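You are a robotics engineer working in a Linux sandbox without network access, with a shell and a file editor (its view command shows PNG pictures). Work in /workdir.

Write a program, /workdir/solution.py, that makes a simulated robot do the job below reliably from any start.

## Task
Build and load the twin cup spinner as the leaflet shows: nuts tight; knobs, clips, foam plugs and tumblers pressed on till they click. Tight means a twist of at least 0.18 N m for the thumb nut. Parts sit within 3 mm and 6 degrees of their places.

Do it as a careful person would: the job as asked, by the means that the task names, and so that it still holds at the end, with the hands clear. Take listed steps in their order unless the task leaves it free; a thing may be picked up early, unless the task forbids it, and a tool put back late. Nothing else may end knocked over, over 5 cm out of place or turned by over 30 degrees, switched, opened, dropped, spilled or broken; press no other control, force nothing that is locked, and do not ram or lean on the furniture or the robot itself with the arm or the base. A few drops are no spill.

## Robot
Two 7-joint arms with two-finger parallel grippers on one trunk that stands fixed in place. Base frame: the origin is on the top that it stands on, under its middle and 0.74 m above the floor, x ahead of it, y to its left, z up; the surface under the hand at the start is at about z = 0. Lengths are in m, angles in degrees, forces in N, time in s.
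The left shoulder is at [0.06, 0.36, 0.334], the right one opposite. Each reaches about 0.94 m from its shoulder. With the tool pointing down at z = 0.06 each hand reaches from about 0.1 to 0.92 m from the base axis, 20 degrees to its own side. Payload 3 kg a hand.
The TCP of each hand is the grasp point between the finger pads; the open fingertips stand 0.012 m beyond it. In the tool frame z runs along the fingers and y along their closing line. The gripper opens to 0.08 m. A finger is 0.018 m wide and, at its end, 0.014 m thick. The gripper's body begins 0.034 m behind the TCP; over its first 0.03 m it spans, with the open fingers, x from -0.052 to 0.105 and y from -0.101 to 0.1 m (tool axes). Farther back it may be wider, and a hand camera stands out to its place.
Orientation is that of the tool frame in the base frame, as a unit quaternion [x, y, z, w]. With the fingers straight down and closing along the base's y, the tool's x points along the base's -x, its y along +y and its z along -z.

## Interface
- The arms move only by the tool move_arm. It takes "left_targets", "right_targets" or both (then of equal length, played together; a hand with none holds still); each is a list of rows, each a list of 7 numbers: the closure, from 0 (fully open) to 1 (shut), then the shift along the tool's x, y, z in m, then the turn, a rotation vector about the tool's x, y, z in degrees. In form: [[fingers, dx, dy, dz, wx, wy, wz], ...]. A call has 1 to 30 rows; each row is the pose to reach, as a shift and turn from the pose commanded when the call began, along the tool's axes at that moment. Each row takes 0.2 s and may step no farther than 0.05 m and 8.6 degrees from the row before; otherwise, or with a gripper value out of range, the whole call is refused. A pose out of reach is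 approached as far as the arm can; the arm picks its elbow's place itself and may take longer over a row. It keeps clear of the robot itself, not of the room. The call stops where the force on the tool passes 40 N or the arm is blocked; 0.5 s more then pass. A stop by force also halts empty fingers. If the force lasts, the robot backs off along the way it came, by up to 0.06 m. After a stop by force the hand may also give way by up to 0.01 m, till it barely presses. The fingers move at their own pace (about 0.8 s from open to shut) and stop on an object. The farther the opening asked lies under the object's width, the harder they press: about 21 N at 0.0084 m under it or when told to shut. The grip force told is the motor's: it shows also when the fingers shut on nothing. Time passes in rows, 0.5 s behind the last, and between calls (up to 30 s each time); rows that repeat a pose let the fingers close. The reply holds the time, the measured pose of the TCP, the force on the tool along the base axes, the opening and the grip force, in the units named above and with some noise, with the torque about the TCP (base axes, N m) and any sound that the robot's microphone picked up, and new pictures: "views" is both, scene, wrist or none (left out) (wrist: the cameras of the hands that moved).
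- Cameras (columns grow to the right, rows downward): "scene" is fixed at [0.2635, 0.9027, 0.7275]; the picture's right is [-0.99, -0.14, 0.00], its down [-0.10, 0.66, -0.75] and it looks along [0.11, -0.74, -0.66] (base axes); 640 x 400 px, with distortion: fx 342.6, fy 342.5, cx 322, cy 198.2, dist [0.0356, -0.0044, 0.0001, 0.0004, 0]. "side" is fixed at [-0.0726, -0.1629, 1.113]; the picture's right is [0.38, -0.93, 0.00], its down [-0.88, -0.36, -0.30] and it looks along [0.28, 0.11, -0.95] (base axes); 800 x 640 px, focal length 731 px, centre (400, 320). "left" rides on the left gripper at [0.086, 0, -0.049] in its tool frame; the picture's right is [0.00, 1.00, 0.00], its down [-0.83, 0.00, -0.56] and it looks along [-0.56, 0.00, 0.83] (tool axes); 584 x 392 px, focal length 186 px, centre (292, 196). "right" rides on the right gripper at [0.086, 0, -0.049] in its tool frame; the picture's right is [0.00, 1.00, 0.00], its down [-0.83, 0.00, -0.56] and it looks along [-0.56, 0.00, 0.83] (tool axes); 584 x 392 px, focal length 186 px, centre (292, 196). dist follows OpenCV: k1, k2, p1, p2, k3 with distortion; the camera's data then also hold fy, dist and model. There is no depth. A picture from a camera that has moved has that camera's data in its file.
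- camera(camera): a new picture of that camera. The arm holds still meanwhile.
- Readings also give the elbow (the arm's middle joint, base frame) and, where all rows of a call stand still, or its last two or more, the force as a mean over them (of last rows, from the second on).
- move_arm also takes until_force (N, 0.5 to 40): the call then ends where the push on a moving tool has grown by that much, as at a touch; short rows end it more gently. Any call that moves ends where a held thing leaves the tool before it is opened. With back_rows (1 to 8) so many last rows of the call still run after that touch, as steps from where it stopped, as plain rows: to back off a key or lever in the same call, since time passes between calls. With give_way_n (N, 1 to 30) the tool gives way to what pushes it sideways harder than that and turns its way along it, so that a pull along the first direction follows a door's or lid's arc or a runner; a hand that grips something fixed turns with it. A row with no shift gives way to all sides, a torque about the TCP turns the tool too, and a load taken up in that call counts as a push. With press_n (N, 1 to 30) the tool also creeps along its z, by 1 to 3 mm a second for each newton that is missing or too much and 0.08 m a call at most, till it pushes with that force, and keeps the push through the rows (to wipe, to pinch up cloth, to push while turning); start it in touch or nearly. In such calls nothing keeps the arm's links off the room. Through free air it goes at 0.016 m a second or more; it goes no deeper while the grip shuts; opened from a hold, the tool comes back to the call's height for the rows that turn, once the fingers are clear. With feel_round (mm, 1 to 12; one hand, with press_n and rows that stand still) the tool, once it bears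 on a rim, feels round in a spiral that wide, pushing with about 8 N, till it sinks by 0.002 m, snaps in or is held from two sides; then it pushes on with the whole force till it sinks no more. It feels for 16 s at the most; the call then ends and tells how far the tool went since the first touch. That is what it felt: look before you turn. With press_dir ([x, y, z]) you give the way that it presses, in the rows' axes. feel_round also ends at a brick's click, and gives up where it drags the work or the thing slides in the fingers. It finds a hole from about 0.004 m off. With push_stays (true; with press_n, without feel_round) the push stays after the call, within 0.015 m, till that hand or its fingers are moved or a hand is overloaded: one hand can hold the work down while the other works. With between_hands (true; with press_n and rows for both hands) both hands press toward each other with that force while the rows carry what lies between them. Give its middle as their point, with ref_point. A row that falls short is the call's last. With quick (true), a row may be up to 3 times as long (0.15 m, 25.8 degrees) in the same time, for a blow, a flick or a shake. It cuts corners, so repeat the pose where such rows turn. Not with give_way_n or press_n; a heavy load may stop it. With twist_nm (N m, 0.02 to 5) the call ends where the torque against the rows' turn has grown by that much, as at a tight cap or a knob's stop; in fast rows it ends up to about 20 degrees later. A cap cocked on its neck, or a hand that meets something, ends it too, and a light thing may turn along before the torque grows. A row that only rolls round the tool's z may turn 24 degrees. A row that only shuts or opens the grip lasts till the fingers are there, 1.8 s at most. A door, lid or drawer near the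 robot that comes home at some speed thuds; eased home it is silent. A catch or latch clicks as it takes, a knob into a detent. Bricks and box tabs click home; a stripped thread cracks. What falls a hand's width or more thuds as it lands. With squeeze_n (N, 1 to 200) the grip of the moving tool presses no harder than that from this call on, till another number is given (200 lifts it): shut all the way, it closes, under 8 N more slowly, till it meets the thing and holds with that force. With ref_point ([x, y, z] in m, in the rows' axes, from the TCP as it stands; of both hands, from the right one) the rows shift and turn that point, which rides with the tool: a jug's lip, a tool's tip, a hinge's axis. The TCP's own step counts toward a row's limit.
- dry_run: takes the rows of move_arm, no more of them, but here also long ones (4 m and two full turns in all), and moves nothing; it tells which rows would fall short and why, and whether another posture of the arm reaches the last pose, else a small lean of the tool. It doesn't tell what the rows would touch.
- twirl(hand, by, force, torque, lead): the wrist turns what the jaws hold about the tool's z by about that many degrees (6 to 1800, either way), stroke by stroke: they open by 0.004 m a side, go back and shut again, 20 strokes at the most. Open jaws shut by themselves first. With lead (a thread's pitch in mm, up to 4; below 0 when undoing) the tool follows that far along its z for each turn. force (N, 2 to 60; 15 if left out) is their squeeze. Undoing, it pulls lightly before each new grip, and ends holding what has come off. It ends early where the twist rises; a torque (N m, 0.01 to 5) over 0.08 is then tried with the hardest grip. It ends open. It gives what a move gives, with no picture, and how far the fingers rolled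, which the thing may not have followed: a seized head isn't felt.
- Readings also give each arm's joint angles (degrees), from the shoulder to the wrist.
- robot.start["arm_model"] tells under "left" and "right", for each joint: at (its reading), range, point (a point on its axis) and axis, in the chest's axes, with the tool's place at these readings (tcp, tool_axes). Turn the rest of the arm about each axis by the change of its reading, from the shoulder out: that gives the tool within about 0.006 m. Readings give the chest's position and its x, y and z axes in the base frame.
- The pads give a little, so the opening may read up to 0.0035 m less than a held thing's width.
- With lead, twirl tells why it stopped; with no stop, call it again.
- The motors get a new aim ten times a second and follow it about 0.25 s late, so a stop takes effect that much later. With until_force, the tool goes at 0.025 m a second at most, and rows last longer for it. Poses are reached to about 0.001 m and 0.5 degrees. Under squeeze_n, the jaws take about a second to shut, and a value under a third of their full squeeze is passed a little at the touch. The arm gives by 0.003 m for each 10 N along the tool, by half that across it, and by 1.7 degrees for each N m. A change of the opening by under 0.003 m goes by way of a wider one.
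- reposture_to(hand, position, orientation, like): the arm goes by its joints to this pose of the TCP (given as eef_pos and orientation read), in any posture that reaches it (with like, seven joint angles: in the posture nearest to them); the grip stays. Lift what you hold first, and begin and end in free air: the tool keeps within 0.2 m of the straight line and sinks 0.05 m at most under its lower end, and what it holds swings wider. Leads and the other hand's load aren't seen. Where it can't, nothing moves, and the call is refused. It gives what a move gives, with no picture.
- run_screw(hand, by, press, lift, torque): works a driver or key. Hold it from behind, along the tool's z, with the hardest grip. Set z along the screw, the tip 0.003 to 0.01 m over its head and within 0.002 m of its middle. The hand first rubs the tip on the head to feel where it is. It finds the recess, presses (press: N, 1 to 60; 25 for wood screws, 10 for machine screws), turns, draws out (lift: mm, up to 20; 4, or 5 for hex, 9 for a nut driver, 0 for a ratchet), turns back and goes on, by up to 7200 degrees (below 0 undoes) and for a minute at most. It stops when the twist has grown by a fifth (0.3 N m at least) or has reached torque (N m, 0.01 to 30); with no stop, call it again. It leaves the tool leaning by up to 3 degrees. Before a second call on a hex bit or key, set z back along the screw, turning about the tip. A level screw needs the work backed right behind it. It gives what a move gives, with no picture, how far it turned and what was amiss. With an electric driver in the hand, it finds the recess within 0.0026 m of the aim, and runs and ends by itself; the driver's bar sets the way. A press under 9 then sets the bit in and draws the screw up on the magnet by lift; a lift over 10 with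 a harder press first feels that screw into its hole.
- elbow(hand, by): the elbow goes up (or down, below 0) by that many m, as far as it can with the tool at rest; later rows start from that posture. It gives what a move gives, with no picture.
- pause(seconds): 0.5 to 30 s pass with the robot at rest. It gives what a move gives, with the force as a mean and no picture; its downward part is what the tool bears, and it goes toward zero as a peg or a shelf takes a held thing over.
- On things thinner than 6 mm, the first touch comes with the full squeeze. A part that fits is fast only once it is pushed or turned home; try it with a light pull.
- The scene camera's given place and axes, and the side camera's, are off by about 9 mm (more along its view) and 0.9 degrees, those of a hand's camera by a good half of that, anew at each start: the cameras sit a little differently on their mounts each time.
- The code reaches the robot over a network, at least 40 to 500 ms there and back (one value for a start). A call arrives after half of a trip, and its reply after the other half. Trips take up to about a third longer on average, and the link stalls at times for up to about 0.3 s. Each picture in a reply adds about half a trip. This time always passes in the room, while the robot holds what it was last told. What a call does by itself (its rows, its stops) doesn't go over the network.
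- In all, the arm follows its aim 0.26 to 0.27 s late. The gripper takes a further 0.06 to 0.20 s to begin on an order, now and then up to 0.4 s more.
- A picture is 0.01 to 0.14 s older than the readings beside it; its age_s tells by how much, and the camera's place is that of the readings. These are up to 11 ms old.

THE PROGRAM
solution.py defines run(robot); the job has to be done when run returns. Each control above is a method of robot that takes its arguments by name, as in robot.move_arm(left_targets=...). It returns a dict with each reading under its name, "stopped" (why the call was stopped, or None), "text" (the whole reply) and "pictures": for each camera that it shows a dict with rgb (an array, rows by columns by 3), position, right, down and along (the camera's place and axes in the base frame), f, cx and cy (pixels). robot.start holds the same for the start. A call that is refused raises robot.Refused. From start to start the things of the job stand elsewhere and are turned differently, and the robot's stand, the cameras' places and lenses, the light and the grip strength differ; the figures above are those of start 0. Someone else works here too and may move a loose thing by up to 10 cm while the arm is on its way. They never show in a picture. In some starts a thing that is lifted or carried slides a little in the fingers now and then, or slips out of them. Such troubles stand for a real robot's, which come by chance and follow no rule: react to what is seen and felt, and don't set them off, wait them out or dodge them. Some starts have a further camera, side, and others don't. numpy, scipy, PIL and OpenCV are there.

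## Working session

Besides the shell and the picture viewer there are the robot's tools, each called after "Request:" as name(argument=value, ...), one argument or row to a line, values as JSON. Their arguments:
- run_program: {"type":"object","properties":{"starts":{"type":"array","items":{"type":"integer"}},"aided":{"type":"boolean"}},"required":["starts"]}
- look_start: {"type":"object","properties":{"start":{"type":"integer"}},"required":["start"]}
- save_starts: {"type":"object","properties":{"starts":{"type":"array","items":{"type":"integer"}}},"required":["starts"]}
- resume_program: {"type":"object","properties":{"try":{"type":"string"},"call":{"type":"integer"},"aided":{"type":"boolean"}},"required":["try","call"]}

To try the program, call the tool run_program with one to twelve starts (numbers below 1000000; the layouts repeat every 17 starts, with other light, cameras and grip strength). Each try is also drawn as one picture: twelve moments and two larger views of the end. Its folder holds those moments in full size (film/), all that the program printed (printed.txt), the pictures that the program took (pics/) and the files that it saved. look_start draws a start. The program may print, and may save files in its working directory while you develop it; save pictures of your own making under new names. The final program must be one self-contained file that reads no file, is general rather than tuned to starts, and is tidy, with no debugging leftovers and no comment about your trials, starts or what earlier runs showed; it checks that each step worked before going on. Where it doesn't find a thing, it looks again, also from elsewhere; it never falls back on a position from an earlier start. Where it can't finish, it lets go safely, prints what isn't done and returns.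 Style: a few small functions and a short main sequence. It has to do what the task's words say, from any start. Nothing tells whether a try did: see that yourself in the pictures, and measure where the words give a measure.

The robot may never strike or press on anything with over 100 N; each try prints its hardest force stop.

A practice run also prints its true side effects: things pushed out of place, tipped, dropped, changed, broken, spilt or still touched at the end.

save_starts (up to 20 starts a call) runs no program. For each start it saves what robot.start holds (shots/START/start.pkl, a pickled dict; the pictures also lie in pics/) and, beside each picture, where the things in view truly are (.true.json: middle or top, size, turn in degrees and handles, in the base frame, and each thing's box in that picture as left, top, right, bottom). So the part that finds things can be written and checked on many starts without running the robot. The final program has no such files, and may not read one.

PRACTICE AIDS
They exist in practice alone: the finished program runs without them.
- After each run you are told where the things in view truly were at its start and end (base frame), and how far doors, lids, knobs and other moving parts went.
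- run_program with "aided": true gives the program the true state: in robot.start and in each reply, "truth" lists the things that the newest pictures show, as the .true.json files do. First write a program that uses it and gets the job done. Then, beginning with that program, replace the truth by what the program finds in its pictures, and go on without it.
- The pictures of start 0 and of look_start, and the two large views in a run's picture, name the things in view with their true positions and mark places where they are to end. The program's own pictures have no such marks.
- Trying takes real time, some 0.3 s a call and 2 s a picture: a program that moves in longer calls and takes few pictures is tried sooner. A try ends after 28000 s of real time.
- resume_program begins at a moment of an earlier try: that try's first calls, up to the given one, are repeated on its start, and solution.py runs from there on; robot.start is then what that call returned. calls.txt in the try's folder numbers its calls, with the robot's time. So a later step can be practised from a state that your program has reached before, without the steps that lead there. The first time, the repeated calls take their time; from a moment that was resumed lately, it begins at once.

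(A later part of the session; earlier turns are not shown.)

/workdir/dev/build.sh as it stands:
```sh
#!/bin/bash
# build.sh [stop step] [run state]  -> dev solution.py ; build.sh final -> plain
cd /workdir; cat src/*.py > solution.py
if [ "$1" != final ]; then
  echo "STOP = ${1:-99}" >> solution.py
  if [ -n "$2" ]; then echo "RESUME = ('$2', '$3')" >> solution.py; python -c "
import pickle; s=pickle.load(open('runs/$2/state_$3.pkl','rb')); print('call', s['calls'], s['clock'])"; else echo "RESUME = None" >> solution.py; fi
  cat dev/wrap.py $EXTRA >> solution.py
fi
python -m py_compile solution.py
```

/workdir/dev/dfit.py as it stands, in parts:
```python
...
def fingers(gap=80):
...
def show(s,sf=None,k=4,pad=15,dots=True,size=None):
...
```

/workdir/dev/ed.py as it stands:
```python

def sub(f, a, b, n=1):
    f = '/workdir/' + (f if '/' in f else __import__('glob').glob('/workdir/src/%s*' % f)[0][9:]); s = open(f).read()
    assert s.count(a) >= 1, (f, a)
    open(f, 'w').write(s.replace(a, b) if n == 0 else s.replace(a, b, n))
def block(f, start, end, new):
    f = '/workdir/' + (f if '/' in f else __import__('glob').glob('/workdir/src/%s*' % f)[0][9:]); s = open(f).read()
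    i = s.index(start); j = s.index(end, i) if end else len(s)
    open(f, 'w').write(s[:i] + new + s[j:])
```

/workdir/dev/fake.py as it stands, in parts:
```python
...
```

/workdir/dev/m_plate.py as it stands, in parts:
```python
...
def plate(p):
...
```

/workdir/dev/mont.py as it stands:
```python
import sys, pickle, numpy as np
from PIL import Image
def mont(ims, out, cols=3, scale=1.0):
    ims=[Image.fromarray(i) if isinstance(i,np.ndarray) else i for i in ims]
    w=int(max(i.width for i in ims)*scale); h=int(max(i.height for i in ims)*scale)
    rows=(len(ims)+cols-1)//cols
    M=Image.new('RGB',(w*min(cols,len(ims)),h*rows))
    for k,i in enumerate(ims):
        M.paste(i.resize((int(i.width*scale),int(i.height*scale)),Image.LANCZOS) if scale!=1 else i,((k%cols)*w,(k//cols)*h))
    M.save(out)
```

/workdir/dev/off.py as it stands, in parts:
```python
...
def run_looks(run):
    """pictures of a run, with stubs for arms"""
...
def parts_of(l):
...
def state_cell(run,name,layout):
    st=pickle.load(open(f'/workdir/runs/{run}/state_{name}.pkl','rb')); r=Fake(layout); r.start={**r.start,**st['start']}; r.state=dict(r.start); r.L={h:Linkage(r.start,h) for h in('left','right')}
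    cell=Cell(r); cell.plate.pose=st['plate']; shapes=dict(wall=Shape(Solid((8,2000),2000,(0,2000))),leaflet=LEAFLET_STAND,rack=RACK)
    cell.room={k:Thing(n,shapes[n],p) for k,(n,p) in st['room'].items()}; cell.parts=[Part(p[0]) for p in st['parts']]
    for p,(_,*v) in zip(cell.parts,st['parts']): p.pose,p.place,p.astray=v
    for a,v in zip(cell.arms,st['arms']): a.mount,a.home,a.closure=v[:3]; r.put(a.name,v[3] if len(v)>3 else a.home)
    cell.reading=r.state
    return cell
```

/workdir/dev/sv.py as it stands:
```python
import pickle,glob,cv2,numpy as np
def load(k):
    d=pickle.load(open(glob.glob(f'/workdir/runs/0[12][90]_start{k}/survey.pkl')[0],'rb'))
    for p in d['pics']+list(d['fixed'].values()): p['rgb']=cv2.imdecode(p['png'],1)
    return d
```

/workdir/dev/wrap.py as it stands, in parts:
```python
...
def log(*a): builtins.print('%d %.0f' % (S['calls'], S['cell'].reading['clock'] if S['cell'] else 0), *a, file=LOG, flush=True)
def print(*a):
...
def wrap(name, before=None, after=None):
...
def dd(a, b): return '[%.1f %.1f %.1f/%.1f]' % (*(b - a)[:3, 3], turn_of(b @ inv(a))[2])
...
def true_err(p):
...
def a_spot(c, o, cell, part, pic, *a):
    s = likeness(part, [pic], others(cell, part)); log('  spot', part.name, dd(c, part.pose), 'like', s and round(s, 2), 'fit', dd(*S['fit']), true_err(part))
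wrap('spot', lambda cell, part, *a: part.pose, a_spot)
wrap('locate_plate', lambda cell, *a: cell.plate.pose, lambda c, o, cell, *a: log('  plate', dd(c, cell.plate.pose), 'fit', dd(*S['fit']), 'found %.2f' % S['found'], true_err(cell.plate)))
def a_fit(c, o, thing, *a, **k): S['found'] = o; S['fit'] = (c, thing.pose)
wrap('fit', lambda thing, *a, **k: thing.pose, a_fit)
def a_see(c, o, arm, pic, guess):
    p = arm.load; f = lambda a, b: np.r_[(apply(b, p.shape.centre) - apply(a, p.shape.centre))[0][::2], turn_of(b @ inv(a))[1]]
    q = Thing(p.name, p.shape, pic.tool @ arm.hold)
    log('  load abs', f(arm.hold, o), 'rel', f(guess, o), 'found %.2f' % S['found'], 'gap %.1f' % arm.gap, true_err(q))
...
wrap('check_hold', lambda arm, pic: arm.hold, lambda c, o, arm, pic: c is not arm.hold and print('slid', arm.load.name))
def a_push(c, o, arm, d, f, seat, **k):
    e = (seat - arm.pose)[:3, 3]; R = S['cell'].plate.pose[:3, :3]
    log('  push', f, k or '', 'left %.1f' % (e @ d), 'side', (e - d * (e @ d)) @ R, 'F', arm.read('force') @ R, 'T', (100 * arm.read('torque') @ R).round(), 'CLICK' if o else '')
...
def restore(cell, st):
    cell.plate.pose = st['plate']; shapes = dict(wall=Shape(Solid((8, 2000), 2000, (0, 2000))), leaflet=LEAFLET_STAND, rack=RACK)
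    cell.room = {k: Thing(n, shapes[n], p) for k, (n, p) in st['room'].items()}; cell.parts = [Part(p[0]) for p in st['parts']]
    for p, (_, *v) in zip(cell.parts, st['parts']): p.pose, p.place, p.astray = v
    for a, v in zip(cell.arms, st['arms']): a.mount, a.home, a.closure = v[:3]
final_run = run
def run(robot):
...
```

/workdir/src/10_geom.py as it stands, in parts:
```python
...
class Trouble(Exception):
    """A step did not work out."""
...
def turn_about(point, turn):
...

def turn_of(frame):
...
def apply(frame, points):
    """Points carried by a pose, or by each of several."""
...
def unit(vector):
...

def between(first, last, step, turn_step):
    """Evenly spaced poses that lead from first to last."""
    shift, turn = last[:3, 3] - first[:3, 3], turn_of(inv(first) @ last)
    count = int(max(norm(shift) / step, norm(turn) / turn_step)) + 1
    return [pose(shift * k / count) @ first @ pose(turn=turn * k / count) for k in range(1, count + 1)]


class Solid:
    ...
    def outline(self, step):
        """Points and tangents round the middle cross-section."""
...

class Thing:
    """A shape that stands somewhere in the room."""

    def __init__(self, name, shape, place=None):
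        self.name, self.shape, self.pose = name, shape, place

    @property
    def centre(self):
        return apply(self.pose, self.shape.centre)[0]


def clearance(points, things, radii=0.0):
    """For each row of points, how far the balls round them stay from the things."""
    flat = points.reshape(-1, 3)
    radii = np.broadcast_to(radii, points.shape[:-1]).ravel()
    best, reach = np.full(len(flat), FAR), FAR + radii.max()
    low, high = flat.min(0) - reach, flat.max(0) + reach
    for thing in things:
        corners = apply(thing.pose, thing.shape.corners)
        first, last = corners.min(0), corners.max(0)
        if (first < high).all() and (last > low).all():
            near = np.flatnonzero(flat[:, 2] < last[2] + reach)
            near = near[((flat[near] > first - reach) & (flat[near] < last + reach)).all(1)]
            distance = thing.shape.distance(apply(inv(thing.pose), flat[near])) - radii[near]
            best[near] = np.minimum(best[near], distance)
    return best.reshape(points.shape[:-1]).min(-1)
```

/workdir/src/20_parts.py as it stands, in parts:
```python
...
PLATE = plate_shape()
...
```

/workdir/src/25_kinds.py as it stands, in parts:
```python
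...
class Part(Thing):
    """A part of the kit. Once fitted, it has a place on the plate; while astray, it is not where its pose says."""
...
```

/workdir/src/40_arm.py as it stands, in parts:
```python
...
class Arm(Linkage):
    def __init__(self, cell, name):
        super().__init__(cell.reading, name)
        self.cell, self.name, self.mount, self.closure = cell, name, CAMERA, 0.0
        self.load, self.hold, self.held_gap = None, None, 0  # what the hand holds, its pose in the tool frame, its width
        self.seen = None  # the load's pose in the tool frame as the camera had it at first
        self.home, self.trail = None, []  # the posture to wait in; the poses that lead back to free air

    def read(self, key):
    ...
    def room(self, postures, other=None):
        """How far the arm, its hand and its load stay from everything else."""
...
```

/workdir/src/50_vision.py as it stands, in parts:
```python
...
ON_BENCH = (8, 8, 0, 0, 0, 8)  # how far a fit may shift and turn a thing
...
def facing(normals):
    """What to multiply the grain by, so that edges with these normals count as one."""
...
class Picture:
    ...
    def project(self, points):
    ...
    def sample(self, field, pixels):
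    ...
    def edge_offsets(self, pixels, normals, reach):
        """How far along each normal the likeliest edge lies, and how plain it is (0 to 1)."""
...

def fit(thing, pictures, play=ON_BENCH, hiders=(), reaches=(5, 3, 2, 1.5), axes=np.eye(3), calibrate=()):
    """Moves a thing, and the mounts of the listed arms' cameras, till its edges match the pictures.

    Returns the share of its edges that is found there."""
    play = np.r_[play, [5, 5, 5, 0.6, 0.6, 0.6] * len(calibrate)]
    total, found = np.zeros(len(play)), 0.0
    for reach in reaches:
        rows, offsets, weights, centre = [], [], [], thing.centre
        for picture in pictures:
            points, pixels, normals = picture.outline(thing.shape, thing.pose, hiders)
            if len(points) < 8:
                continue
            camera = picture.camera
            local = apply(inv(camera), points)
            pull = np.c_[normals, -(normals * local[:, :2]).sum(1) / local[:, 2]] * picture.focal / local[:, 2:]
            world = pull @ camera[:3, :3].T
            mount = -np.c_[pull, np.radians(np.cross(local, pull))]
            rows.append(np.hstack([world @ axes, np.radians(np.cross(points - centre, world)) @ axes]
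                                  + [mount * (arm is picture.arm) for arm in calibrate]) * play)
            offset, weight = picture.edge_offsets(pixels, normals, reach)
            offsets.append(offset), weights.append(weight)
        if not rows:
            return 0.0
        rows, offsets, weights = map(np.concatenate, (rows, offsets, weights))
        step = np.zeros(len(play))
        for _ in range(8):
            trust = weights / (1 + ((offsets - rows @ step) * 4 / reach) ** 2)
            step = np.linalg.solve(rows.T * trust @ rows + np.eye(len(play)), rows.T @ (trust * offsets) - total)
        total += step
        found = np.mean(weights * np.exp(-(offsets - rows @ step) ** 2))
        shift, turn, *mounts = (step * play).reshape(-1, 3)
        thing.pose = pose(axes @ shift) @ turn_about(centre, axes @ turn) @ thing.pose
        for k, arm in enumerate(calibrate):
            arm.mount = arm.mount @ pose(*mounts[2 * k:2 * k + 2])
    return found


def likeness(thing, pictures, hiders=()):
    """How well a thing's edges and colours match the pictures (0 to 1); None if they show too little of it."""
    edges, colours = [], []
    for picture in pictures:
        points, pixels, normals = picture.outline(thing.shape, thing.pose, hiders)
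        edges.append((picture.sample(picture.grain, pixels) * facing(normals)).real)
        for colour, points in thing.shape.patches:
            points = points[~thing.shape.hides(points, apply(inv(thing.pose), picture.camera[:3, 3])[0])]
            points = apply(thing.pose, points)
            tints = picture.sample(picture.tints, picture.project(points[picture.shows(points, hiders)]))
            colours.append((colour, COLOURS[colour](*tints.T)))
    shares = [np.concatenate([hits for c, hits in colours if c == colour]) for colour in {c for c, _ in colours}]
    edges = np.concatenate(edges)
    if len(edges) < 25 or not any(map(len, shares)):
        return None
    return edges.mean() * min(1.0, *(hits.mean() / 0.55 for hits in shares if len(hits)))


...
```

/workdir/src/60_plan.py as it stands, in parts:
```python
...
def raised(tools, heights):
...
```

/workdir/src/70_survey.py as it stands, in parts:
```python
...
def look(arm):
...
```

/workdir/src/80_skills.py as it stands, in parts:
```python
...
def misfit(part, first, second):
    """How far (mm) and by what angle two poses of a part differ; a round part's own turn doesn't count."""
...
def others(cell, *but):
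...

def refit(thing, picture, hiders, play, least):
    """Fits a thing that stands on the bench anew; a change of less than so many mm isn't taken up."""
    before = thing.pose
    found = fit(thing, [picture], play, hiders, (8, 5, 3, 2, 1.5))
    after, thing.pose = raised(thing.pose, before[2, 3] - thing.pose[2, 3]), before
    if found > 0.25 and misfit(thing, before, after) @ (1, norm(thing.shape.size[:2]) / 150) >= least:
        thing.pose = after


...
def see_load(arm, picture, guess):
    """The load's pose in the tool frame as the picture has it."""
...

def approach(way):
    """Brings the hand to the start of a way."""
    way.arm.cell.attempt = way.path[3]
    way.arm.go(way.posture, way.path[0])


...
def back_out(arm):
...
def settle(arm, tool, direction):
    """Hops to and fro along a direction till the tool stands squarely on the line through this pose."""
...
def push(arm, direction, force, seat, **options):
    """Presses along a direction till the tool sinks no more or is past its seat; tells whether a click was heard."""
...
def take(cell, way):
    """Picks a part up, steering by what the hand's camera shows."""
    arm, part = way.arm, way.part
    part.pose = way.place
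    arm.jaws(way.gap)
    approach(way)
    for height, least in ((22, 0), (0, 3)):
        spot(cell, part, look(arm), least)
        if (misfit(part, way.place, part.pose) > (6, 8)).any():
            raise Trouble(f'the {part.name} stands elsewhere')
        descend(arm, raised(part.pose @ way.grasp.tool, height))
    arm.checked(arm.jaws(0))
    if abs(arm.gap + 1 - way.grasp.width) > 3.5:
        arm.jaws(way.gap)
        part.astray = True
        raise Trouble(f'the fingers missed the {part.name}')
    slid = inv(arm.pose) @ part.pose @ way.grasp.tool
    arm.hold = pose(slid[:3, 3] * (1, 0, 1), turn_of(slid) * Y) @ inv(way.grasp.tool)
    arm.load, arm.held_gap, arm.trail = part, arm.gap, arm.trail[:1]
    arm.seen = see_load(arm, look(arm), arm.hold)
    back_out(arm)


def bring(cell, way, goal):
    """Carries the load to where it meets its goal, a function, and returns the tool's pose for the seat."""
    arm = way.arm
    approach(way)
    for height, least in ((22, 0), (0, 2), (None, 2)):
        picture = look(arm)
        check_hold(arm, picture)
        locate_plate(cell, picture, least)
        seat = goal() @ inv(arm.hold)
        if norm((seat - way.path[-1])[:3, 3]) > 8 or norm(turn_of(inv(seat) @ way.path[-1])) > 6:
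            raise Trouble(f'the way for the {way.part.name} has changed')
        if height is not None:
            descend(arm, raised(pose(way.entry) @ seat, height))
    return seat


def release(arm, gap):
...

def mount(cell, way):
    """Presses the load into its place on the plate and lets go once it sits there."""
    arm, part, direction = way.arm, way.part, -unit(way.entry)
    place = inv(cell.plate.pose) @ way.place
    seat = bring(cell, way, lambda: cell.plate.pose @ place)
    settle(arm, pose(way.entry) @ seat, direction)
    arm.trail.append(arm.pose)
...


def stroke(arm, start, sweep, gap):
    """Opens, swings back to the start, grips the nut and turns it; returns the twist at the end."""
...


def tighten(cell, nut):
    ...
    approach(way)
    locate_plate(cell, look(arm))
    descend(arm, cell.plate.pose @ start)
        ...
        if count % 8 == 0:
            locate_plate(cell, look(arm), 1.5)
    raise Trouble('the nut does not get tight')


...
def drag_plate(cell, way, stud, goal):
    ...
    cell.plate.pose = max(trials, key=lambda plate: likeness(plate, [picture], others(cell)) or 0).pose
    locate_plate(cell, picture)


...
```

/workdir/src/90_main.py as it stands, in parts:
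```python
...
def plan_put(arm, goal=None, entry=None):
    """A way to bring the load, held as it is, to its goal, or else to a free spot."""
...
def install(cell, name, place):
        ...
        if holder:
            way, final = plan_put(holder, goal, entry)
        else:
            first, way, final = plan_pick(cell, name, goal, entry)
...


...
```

View /workdir/v/a.png

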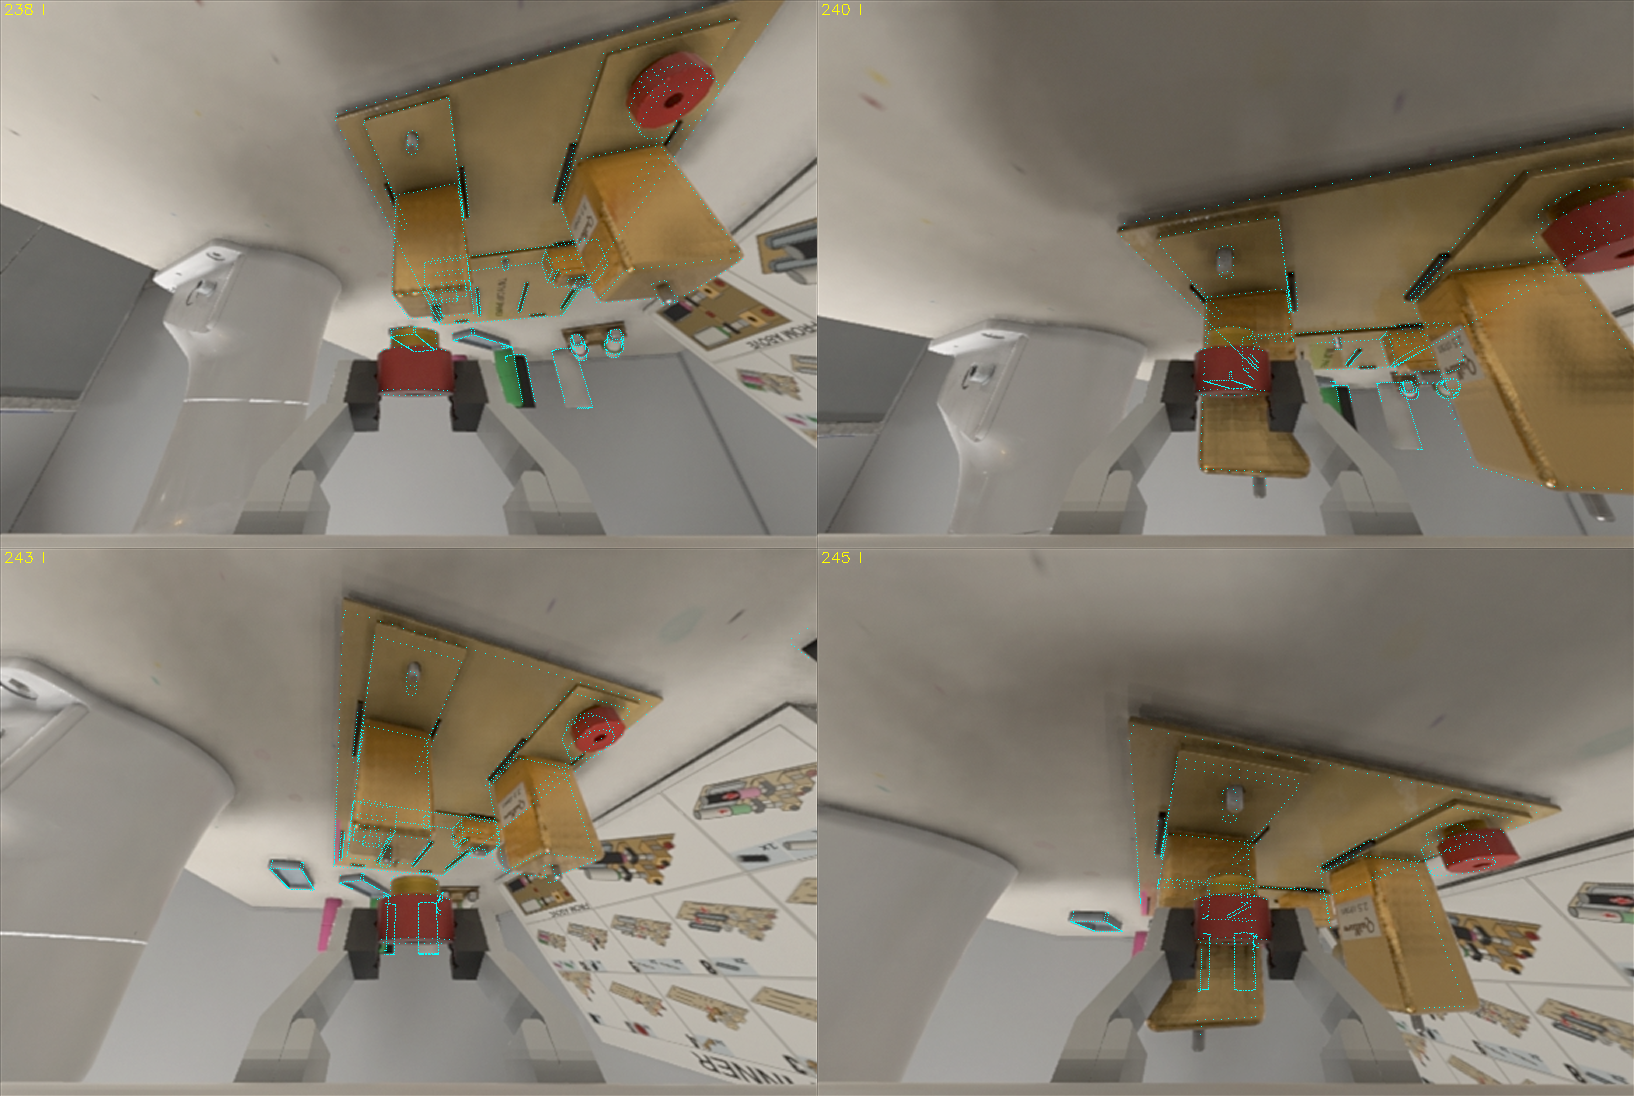

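```bash
cd /workdir && python - <<'EOF'
exec(open('dev/ed.py').read())
block('50', 'def fit(', 'def likeness(', '''def fit(thing, pictures, play=ON_BENCH, hiders=(), reaches=(5, 3, 2, 1.5), axes=np.eye(3), calibrate=()):
    """Moves a thing with its riders, and the mounts of the listed arms' cameras, till its edges match the pictures.

    Returns the share of its edges that is found there."""
    play = np.r_[play, [5, 5, 5, 0.6, 0.6, 0.6] * len(calibrate)]
    total, found = np.zeros(len(play)), 0.0
    for reach in reaches:
        rows, offsets, weights, centre = [], [], [], thing.centre
        for picture, piece in itertools.product(pictures, [thing] + thing.riders):
            points, pixels, normals = picture.outline(piece.shape, piece.pose, [h for h in hiders if h is not piece])
            if len(points) < 8:
                continue
            camera = picture.camera
            local = apply(inv(camera), points)
            pull = np.c_[normals, -(normals * local[:, :2]).sum(1) / local[:, 2]] * picture.focal / local[:, 2:]
            world = pull @ camera[:3, :3].T
            mount = -np.c_[pull, np.radians(np.cross(local, pull))]
            rows.append(np.hstack([world @ axes, np.radians(np.cross(points - centre, world)) @ axes]
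                                  + [mount * (arm is picture.arm) for arm in calibrate]) * play)
            offset, weight = picture.edge_offsets(pixels, normals, reach)
            offsets.append(offset), weights.append(weight)
        if not rows:
            return 0.0
        rows, offsets, weights = map(np.concatenate, (rows, offsets, weights))
        step = np.zeros(len(play))
        for _ in range(8):
            trust = weights / (1 + ((offsets - rows @ step) * 4 / reach) ** 2)
            step = np.linalg.solve(rows.T * trust @ rows + np.eye(len(play)), rows.T @ (trust * offsets) - total)
        total += step
        found = np.mean(weights * np.exp(-(offsets - rows @ step) ** 2))
        shift, turn, *mounts = (step * play).reshape(-1, 3)
        thing.pose = pose(axes @ shift) @ turn_about(centre, axes @ turn) @ thing.pose
        for k, arm in enumerate(calibrate):
            arm.mount = arm.mount @ pose(*mounts[2 * k:2 * k + 2])
    return found


''')
block('10', 'class Thing:', 'def clearance(', '''class Thing:
    """A shape that stands somewhere in the room. Its riders keep their places on it when it moves."""

    def __init__(self, name, shape, place=None):
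        self.name, self.shape, self.riders, self.pose = name, shape, [], place

    @property
    def pose(self):
        return self._pose

    @pose.setter
    def pose(self, place):
        self._pose = place
        for rider in self.riders:
            rider.pose = place @ rider.place

    @property
    def centre(self):
        return apply(self.pose, self.shape.centre)[0]


''')
sub('10', '''def between(first, last, step, turn_step):
    """Evenly spaced poses that lead from first to last."""
    shift, turn = last[:3, 3] - first[:3, 3], turn_of(inv(first) @ last)
    count = int(max(norm(shift) / step, norm(turn) / turn_step)) + 1
    return [pose(shift * k / count) @ first @ pose(turn=turn * k / count) for k in range(1, count + 1)]
''', '''def blend(first, last, share):
    return pose(share * (last - first)[:3, 3]) @ first @ pose(turn=share * turn_of(inv(first) @ last))


def between(first, last, step, turn_step):
    """Evenly spaced poses that lead from first to last."""
    count = int(max(norm((last - first)[:3, 3]) / step, norm(turn_of(inv(first) @ last)) / turn_step)) + 1
    return [blend(first, last, k / count) for k in range(1, count + 1)]
''')
EOF
cat > /tmp/t1.py <<'EOF'
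exec(open('/workdir/dev/off.py').read())
def fitted(l,plate):
    ps=parts_of(l); pl=Thing('plate',PLATE,l['plate'])
    for q in ps:
        if q.place is not None: q.place=inv(l['plate'])@q.pose; pl.riders.append(q)
    return pl,ps
for run in sys.argv[1:]:
    P,arms,L=run_looks(run); cs=[c for c in L if L[c]['load']]
    lg=open(f'/workdir/runs/{run}/log.txt').read(); calls=sorted({int(m) for m in re.findall(r'^(\d+) \d+   plate',lg,re.M)}&set(L))
    ref=pickle.load(open(f'/workdir/runs/{run}/state_01.pkl','rb'))['plate']; print(run,re.findall('calibrated.*?(true\[.*?\])',lg))
    for c in calls[:36]:
        l=L[c]; p=P[c]; pl,ps=fitted(l,None); out=[]
        for q in ps:
            if q.held: q.pose=p.tool@l['hold']
        hid=[q for q in ps if not q.astray]; R=pl.riders
        for riders,reaches in (([],(3,2,1.5)),(R,(3,2,1.5)),(R,(8,5,3,2,1.5))):
            pl.riders=R; pl.pose=ref; pl.riders=riders; f=fit(pl,[p],(4,4,.7,0,0,2),hid,reaches); d=inv(ref)@pl.pose
            out.append('%.2f [%4.1f %4.1f %4.1f/%4.1f]'%(f,*d[:3,3],turn_of(d)[2]))
        print(c,l['arm'][0],*out)
EOF
OMP_NUM_THREADS=1 python /tmp/t1.py 025_start27 025_start21 2>&1 | grep -v Warn
```

```text
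  ref=pickle.load(open(f'/workdir/runs/{run}/state_01.pkl','rb'))['plate']; print(run,re.findall('calibrated.*?(true\[.*?\])',lg))
025_start27 ['true[-0.1 -0.5 0.0]']
81 r 0.82 [-0.0 -0.9  0.1/-0.0] 0.82 [-0.0 -0.9  0.1/-0.0] 0.82 [-0.0 -0.9  0.1/-0.0]
83 r 0.81 [ 0.3 -0.0  0.2/ 0.1] 0.81 [ 0.3 -0.0  0.2/ 0.1] 0.81 [ 0.3 -0.0  0.2/ 0.1]
85 r 0.80 [ 0.3 -0.3  0.2/ 0.0] 0.80 [ 0.3 -0.3  0.2/ 0.0] 0.80 [ 0.3 -0.3  0.2/ 0.0]
114 l 0.78 [-0.5  0.1 -0.3/-0.1] 0.69 [ 0.0  0.4 -0.4/-0.1] 0.69 [ 0.0  0.4 -0.4/-0.1]
116 l 0.69 [ 0.3 -0.2 -0.0/-0.2] 0.62 [ 0.2  0.5  0.4/-0.2] 0.61 [ 0.2  0.5  0.5/-0.2]
118 l 0.60 [ 0.0  0.7  0.1/ 0.1] 0.59 [ 0.4  0.6  0.5/-0.2] 0.60 [ 0.4  0.5  0.6/-0.2]
142 r 0.81 [-0.0  0.7 -0.5/-0.0] 0.73 [-0.1  0.6 -0.2/ 0.0] 0.73 [-0.1  0.6 -0.2/ 0.0]
144 r 0.78 [ 0.5 -0.3 -0.1/ 0.1] 0.72 [ 0.6 -0.2 -0.0/-0.0] 0.72 [ 0.6 -0.2 -0.0/-0.0]
146 r 0.71 [ 0.5 -0.4 -0.1/ 0.1] 0.66 [ 0.7 -0.2  0.0/ 0.0] 0.66 [ 0.6 -0.2  0.0/ 0.0]
169 r 0.79 [ 0.3 -0.3  0.2/ 0.0] 0.66 [-0.1 -0.0 -0.2/-0.0] 0.66 [-0.1 -0.0 -0.1/-0.0]
171 r 0.78 [ 0.2 -0.2 -0.1/ 0.0] 0.58 [ 0.0  0.2 -0.1/ 0.2] 0.59 [ 0.0  0.1 -0.0/ 0.2]
173 r 0.76 [ 0.2  0.2  0.0/ 0.1] 0.55 [ 0.3  0.3 -0.0/ 0.1] 0.51 [-0.0 -0.0 -0.4/ 0.1]
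186 r 0.79 [ 0.5 -0.6 -0.5/-0.0] 0.68 [ 0.2 -0.4 -0.4/ 0.0] 0.68 [ 0.2 -0.4 -0.4/ 0.0]
238 l 0.80 [-1.5 -0.1 -0.2/ 0.0] 0.61 [-0.0 -0.0 -0.2/-0.0] 0.60 [ 1.0  0.5 -0.5/ 0.1]
240 l 0.77 [ 0.4 -0.0  0.3/-0.1] 0.63 [-0.0  0.2  0.6/-0.1] 0.63 [-0.0  0.2  0.6/-0.1]
243 l 0.86 [-1.0 -0.4  0.2/-0.0] 0.70 [-0.6 -0.3  0.4/-0.0] 0.70 [-0.5 -0.3  0.4/-0.0]
245 l 0.72 [-0.8  0.2  0.4/ 0.2] 0.66 [-1.1 -0.2  1.0/-0.0] 0.66 [-1.1 -0.2  1.0/-0.0]
247 l 0.62 [-0.2  0.0  0.0/ 0.2] 0.60 [-0.5 -0.5  0.3/-0.1] 0.59 [-1.0 -1.5  0.4/-0.3]
259 l 0.81 [ 0.2 -0.5  0.4/-0.1] 0.67 [-1.0 -0.5  0.6/-0.1] 0.65 [-0.8 -0.3  0.4/-0.2]
264 l 0.80 [ 0.7 -0.2  0.1/ 0.0] 0.68 [-0.7 -0.3  0.4/ 0.0] 0.66 [-0.5  0.0  0.2/-0.1]
276 r 0.84 [-0.1 -0.7 -0.2/ 0.1] 0.72 [-0.3 -0.3 -0.1/ 0.1] 0.72 [-0.3 -0.4 -0.1/ 0.1]
281 r 0.83 [-0.5 -0.7 -0.5/ 0.2] 0.73 [-0.7 -0.3 -0.5/ 0.1] 0.73 [-0.7 -0.3 -0.5/ 0.1]
292 l 0.80 [-0.3 -0.3  0.1/-0.2] 0.67 [-0.4 -0.4  0.1/-0.0] 0.67 [-0.4 -0.3  0.1/-0.0]
025_start21 ['true[-0.3 1.0 0.0]']
87 r 0.87 [ 0.0 -0.1 -0.0/ 0.0] 0.87 [ 0.0 -0.1 -0.0/ 0.0] 0.87 [ 0.0 -0.1 -0.0/ 0.0]
89 r 0.84 [-0.0  0.0 -0.2/ 0.1] 0.84 [-0.0  0.0 -0.2/ 0.1] 0.84 [-0.0  0.0 -0.2/ 0.1]
91 r 0.85 [-0.3  0.4  0.2/ 0.1] 0.85 [-0.3  0.4  0.2/ 0.1] 0.85 [-0.3  0.4  0.2/ 0.1]
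110 r 0.92 [-0.1  0.3 -0.3/-0.0] 0.87 [ 0.1  0.2 -0.5/ 0.0] 0.87 [ 0.1  0.2 -0.5/ 0.0]
112 r 0.87 [-0.0  0.4  0.0/-0.0] 0.79 [ 0.0  0.4 -0.0/-0.0] 0.80 [-0.0  0.5  0.0/-0.1]
114 r 0.85 [-0.2  0.2  0.1/-0.0] 0.79 [ 0.2  0.3 -0.2/-0.0] 0.78 [ 0.2  0.3 -0.1/-0.0]
138 r 0.86 [-0.2 -0.1  0.0/ 0.1] 0.81 [-0.2 -0.2  0.0/ 0.1] 0.81 [-0.2 -0.2  0.0/ 0.1]
140 r 0.79 [-0.0  0.1  0.3/ 0.1] 0.70 [ 0.2  0.2  0.6/-0.0] 0.70 [ 0.2  0.2  0.6/-0.1]
142 r 0.75 [-0.2  0.2  0.1/ 0.0] 0.74 [-0.2  0.2  0.2/-0.1] 0.74 [-0.2  0.2  0.2/-0.1]
164 r 0.88 [ 0.4 -0.2  0.4/-0.0] 0.77 [ 0.5 -0.3  0.0/-0.0] 0.77 [ 0.5 -0.3  0.0/-0.0]
166 r 0.82 [-0.2 -0.1 -0.2/ 0.0] 0.61 [ 0.2 -0.5  0.2/ 0.0] 0.60 [ 0.2 -0.5  0.2/-0.0]
168 r 0.79 [ 0.1 -0.3  0.0/-0.0] 0.57 [-0.1  0.1  0.0/ 0.2] 0.58 [-0.1 -0.7  0.6/-0.0]
184 r 0.84 [ 0.0 -0.0  0.5/-0.1] 0.77 [-0.0 -0.1 -0.0/-0.1] 0.77 [-0.0 -0.1 -0.0/-0.1]
288 l 0.83 [-0.6  0.7  0.2/ 0.0] 0.71 [-0.7  0.5  0.0/ 0.2] 0.71 [-0.8  0.6  0.1/ 0.2]
290 l 0.76 [-0.7  0.4  0.4/-0.1] 0.67 [-0.9  0.3  0.5/ 0.1] 0.64 [-1.5 -0.2  0.7/-0.2]
292 l 0.70 [-0.6  0.4  0.5/-0.1] 0.58 [-0.5  0.4  0.3/ 0.1] 0.60 [-1.0  0.0  0.7/-0.1]
296 l 0.87 [-0.7  0.5  0.3/-0.0] 0.76 [-1.3  0.3  0.6/-0.1] 0.76 [-1.3  0.3  0.6/-0.1]
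301 l 0.85 [-0.6  0.1  0.5/ 0.0] 0.76 [-1.1 -0.0  0.6/-0.1] 0.76 [-1.1 -0.0  0.6/-0.1]
303 l 0.81 [-1.4  0.3  0.1/ 0.0] 0.65 [-1.2  0.1  0.3/ 0.0] 0.69 [-1.4  0.1  0.3/-0.0]
305 l 0.78 [-1.4 -0.0  0.5/-0.0] 0.64 [-1.1 -0.1  0.6/ 0.0] 0.68 [-1.4 -0.2  0.7/-0.0]
309 l 0.83 [-1.4  0.2  0.0/ 0.0] 0.74 [-1.7  0.2  0.1/-0.1] 0.74 [-1.7  0.2  0.1/-0.1]
311 l 0.81 [-1.2  0.1  0.6/ 0.1] 0.66 [-1.3 -0.0  0.3/ 0.0] 0.68 [-1.6 -0.0  0.4/-0.0]
313 l 0.79 [-1.4  0.1  0.3/ 0.1] 0.66 [-1.3  0.1  0.3/ 0.0] 0.68 [-1.6 -0.0  0.3/-0.1]
327 r 0.86 [-1.7 -0.0  0.2/ 0.0] 0.73 [-1.8 -0.1  0.4/ 0.0] 0.73 [-1.9 -0.1  0.5/ 0.0]
333 r 0.86 [-1.4  0.1 -0.0/ 0.0] 0.73 [-1.4  0.0  0.2/ 0.0] 0.73 [-1.4  0.0  0.2/ 0.0]
339 r 0.86 [-1.1  0.1 -0.0/ 0.1] 0.73 [-1.1  0.1  0.1/ 0.0] 0.73 [-1.1  0.1  0.1/ 0.0]
345 r 0.86 [-1.5  0.3 -0.1/ 0.0] 0.72 [-1.6  0.2  0.1/ 0.0] 0.73 [-1.6  0.2  0.1/ 0.0]
351 r 0.86 [-0.8  0.1 -0.0/ 0.0] 0.75 [-0.8  0.1  0.1/ 0.1] 0.75 [-0.8  0.1  0.1/ 0.1]
```

```bash
cd /workdir && python - <<'EOF'
exec(open('dev/ed.py').read())
block('80', 'def refit(', 'def approach(', '''def refit(thing, picture, hiders, play):
    """Fits a thing on the bench anew and returns the fit. A small change is taken up by half, a large one if it is plain."""
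    before, trials = thing.pose, []
    for reaches, handicap in (((3, 2, 1.5), 0), ((9, 6, 4, 2.5, 1.5), 0.04)):
        trials.append((fit(thing, [picture], play, hiders, reaches) - handicap, thing.pose))
        thing.pose = before
    found, seen = max(trials, key=lambda trial: trial[0])
    if found > 0.25:
        after = raised(seen, (before - seen)[2, 3])
        thing.pose = blend(before, after, 0.5 if (misfit(thing, before, after) < (2, 2)).all() else 1)
    return Thing(thing.name, thing.shape, seen)


def spot(cell, part, picture):
    """Fits a loose part anew, and marks it as astray if it doesn't show."""
    before, hiders = part.pose, others(cell, part)
    score = likeness(refit(part, picture, hiders, (8, 8, 0.7, 0, 0, 8)), [picture], hiders)
    if score is not None and score < 0.4 * part.kind.likeness:
        part.pose, part.astray = before, True
        raise Trouble(f'the {part.name} is not where it was')


def locate_plate(cell, picture):
    refit(cell.plate, picture, others(cell), (4, 4, 0.7, 0, 0, 2))


def imprint(picture, load):
    """The edges of a load that show plainly: their points in its own frame, and what to multiply the grain by."""
    seen = Thing(load.name, load.shape, load.pose)
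    fit(seen, [picture], (1, 1, 1, 0, 0, 1), reaches=(4, 2))
    points, pixels, normals = picture.outline(seen.shape, seen.pose)
    pixels += picture.edge_offsets(pixels, normals, 2.5)[0][:, None] * normals
    local = apply(inv(picture.camera), points)
    local[:, :2] = (pixels - picture.middle) / picture.focal * local[:, 2:]
    plain = np.flatnonzero((picture.sample(picture.grain, pixels) * facing(normals)).real > 0.4)
    plain = plain[::len(plain) // 120 + 1]
    return apply(inv(load.pose) @ picture.camera, local[plain]), facing(normals[plain])


def find_slide(arm, picture):
    """The slide in the fingers that best explains the picture; none unless one is plainly better than none."""
    points, facings = arm.imprint

    def match(slides):
        pixels = picture.project(apply(picture.tool @ slides @ arm.hold, points))
        return (picture.sample(picture.grain, pixels) * facings).real.sum(-1) / (len(points) + 5)

    steps = np.arange(-15, 16) * 0.8
    shifts = np.array([pose((x, 0, z + 3)) for x, z in itertools.product(steps, steps)])
    best = (match(np.eye(4)) + 0.15, np.eye(4))
    for pitch in np.arange(-18, 18.1, 0.75) if best[0] < 0.75 else ():
        scores = match(shifts @ pose(turn=pitch * Y)) - 0.008 * (norm(shifts[:, :3, 3], axis=1) + abs(pitch))
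        best = max(best, (scores.max(), shifts[scores.argmax()] @ pose(turn=pitch * Y)), key=lambda entry: entry[0])
    return best[1]


def check_hold(arm, picture):
    """Follows the load if it has slid in the fingers."""
    if abs(arm.gap - arm.held_gap) > 4:
        raise Trouble(f'the {arm.load.name} has left the fingers')
    arm.hold = find_slide(arm, picture) @ arm.hold
    arm.load.pose = picture.tool @ arm.hold


''')
sub('80', """    for height, least in ((22, 0), (0, 3)):
        spot(cell, part, look(arm), least)
""", """    for height in (22, 0):
        spot(cell, part, look(arm))
""")
sub('80', """    arm.load, arm.held_gap, arm.trail = part, arm.gap, arm.trail[:1]
    arm.seen = see_load(arm, look(arm), arm.hold)
""", """    arm.load, arm.held_gap, arm.misses, arm.trail = part, arm.gap, 0, arm.trail[:1]
    picture = look(arm)
    part.pose = picture.tool @ arm.hold
    arm.imprint = imprint(picture, part)
""")
sub('80', """    for height, least in ((22, 0), (0, 2), (None, 2)):""", """    for height in (22, 0, None):""")
sub('80', "locate_plate(cell, picture, least)", "locate_plate(cell, picture)")
sub('80', "locate_plate(cell, look(arm), 1.5)", "locate_plate(cell, look(arm))")
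sub('40', "        self.seen = None  # the load's pose in the tool frame as the camera had it at first\n",
          "        self.imprint, self.misses = None, 0  # how the load looked at first; how often it has missed its place\n")
EOF
cat > /tmp/t2.py <<'EOF'
exec(open('/workdir/dev/off.py').read())
for run in sys.argv[1:]:
    P,arms,L=run_looks(run); last=None
    for c,l in L.items():
        if not l['load']: last=None; continue
        p=P[c]; a=p.arm
        if last is None:
            a.hold=l['hold']; q=Part(l['load']); q.pose=p.tool@a.hold; a.imprint=imprint(p,q); last=c; print('\n',run,c,l['load'],len(a.imprint[0]),end=': ')
        pts,fa=a.imprint
        def match(sl): return (p.sample(p.grain,p.project(apply(p.tool@sl@a.hold,pts)))*fa).real.sum(-1)/(len(pts)+5)
        t0=time.time(); M=find_slide(a,p); print('%.2f'%match(np.eye(4)),'' if np.allclose(M,np.eye(4)) else 'SLID %d %s %.1f %.2f'%(c,M[:3,3],turn_of(M)[1],match(M)),end=' ')
EOF
OMP_NUM_THREADS=1 python /tmp/t2.py 025_start27 025_start21 025_start20 025_start18
```

```text
 025_start27 78 motor 63: 0.75  0.65  0.69  0.67  
 025_start27 111 motor 81: 0.78  0.69  0.69  0.71  
 025_start27 137 bridge 96: 0.84  0.72  0.75  0.76  
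 025_start27 166 nut 32: 0.73  0.68  0.58  0.60  
 025_start27 235 nut 42: 0.77  0.82  0.61  0.71  0.60  0.67  
 025_start21 84 motor 63: 0.74  0.71  0.75  0.74  
 025_start21 107 motor 65: 0.78  0.65  0.64  0.66  
 025_start21 134 bridge 99: 0.85  0.70  0.69  0.70  
 025_start21 161 nut 33: 0.69  0.67  0.67  0.63  
 025_start21 285 nut 32: 0.72  0.65  0.56  0.56  0.60  0.68  0.62  0.54  0.65  0.63  0.55  
 025_start20 73 motor 60: 0.71  0.71  0.71  0.68  
 025_start20 100 motor 83: 0.77  0.72  0.71  0.66  
 025_start20 134 bridge 112: 0.84  0.72  0.74  0.78  
 025_start20 163 nut 30: 0.69  0.67  
 025_start18 82 motor 119: 0.84  0.86  0.86  0.86  
 025_start18 128 motor 96: 0.86  0.85  0.84  0.84  
 025_start18 158 bridge 88: 0.81  0.73  0.75  0.74  
 025_start18 183 nut 30: 0.68  0.70  0.62  0.65  
```

```bash
cd /workdir && python - <<'EOF'
exec(open('dev/ed.py').read())
block('80', 'def mount(', 'def stroke(', '''def press_home(arm, kind, direction, seat):
    """Presses the load in, lightly at first and feeling round if it bears on a rim, till it sits at its depth."""
    clicked = push(arm, direction, 4, seat)
    for force, options in ((kind.force, {}), (kind.force, {'feel_round': 4}), (2 * kind.force, {})):
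        if (seat - arm.pose)[:3, 3] @ direction > -3:
            clicked |= push(arm, direction, force, seat, **options)
        if abs((seat - arm.pose)[:3, 3] @ direction) < (4 if clicked else 1.8) and clicked >= kind.clicks:
            return
    arm.misses += 1
    raise Trouble(f'the {arm.load.name} did not go home')


def confirm(cell, part, picture):
    locate_plate(cell, picture)
    seen = Thing(part.name, part.shape, part.pose)
    fit(seen, [picture], (2, 2, 2, 2, 2, 2), others(cell, part), (4, 3, 2))
    return misfit(part, part.pose, seen.pose), likeness(seen, [picture], others(cell, part))


def mount(cell, way):
    """Presses the load into its place on the plate and lets go once it sits there."""
    arm, part, direction = way.arm, way.part, -unit(way.entry)
    place = inv(cell.plate.pose) @ way.place
    seat = bring(cell, way, lambda: cell.plate.pose @ place)
    settle(arm, pose(way.entry) @ seat, direction)
    arm.trail.append(arm.pose)
    press_home(arm, part.kind, direction, seat)
    release(arm, way.gap)
    part.place, part.pose = place, cell.plate.pose @ place
    cell.plate.riders.append(part)
    back_out(arm)
    confirm(cell, part, look(arm))


''')
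sub('90', "            way, final = plan_put(holder, goal, entry)\n", "            way, final = plan_put(holder, goal if holder.misses < 2 else None, entry)\n")
block('dev/wrap.py', 'def a_see(', 'def a_push(', '''def a_hold(c, o, arm, pic):
    pts, fa = arm.imprint; m = lambda h: (pic.sample(pic.grain, pic.project(apply(pic.tool @ h, pts))) * fa).real.sum() / (len(pts) + 5)
    log('  hold %d %.2f gap %.1f' % (len(pts), m(arm.hold), arm.gap), true_err(arm.load))
    if not np.allclose(c, arm.hold): M = arm.hold @ inv(c); print('slid', arm.load.name, M[:3, 3], turn_of(M)[1].round(1), 'was %.2f' % m(c))
wrap('check_hold', lambda arm, pic: arm.hold, a_hold)
wrap('confirm', None, lambda c, o, cell, p, pic: log('  confirm', p.name, o[0], o[1] and round(o[1], 2), true_err(p)))
''')
sub('dev/wrap.py', "p.pose, p.place, p.astray = v\n", "p.pose, p.place, p.astray = v\n    cell.plate.riders = [p for p in cell.parts if p.place is not None]\n")
sub('dev/off.py', "p.pose,p.place,p.astray=v\n", "p.pose,p.place,p.astray=v\n    cell.plate.riders=[p for p in cell.parts if p.place is not None]\n")
sub('dev/wrap.py', "'fit', dd(*S['fit']), true_err(part))", "'fit', dd(c, S['seen'].pose), true_err(part))")
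sub('dev/wrap.py', "'fit', dd(*S['fit']), 'found", "'fit', dd(c, S['seen'].pose), 'found")
sub('dev/wrap.py', "s = likeness(part, [pic], others(cell, part));", "s = likeness(S['seen'], [pic], others(cell, part));")
sub('dev/wrap.py', "wrap('fit', ", "wrap('refit', None, lambda c, o, *a: S.update(seen=o))\nwrap('fit', ")
EOF
dev/build.sh
```

```text
(no output)
```

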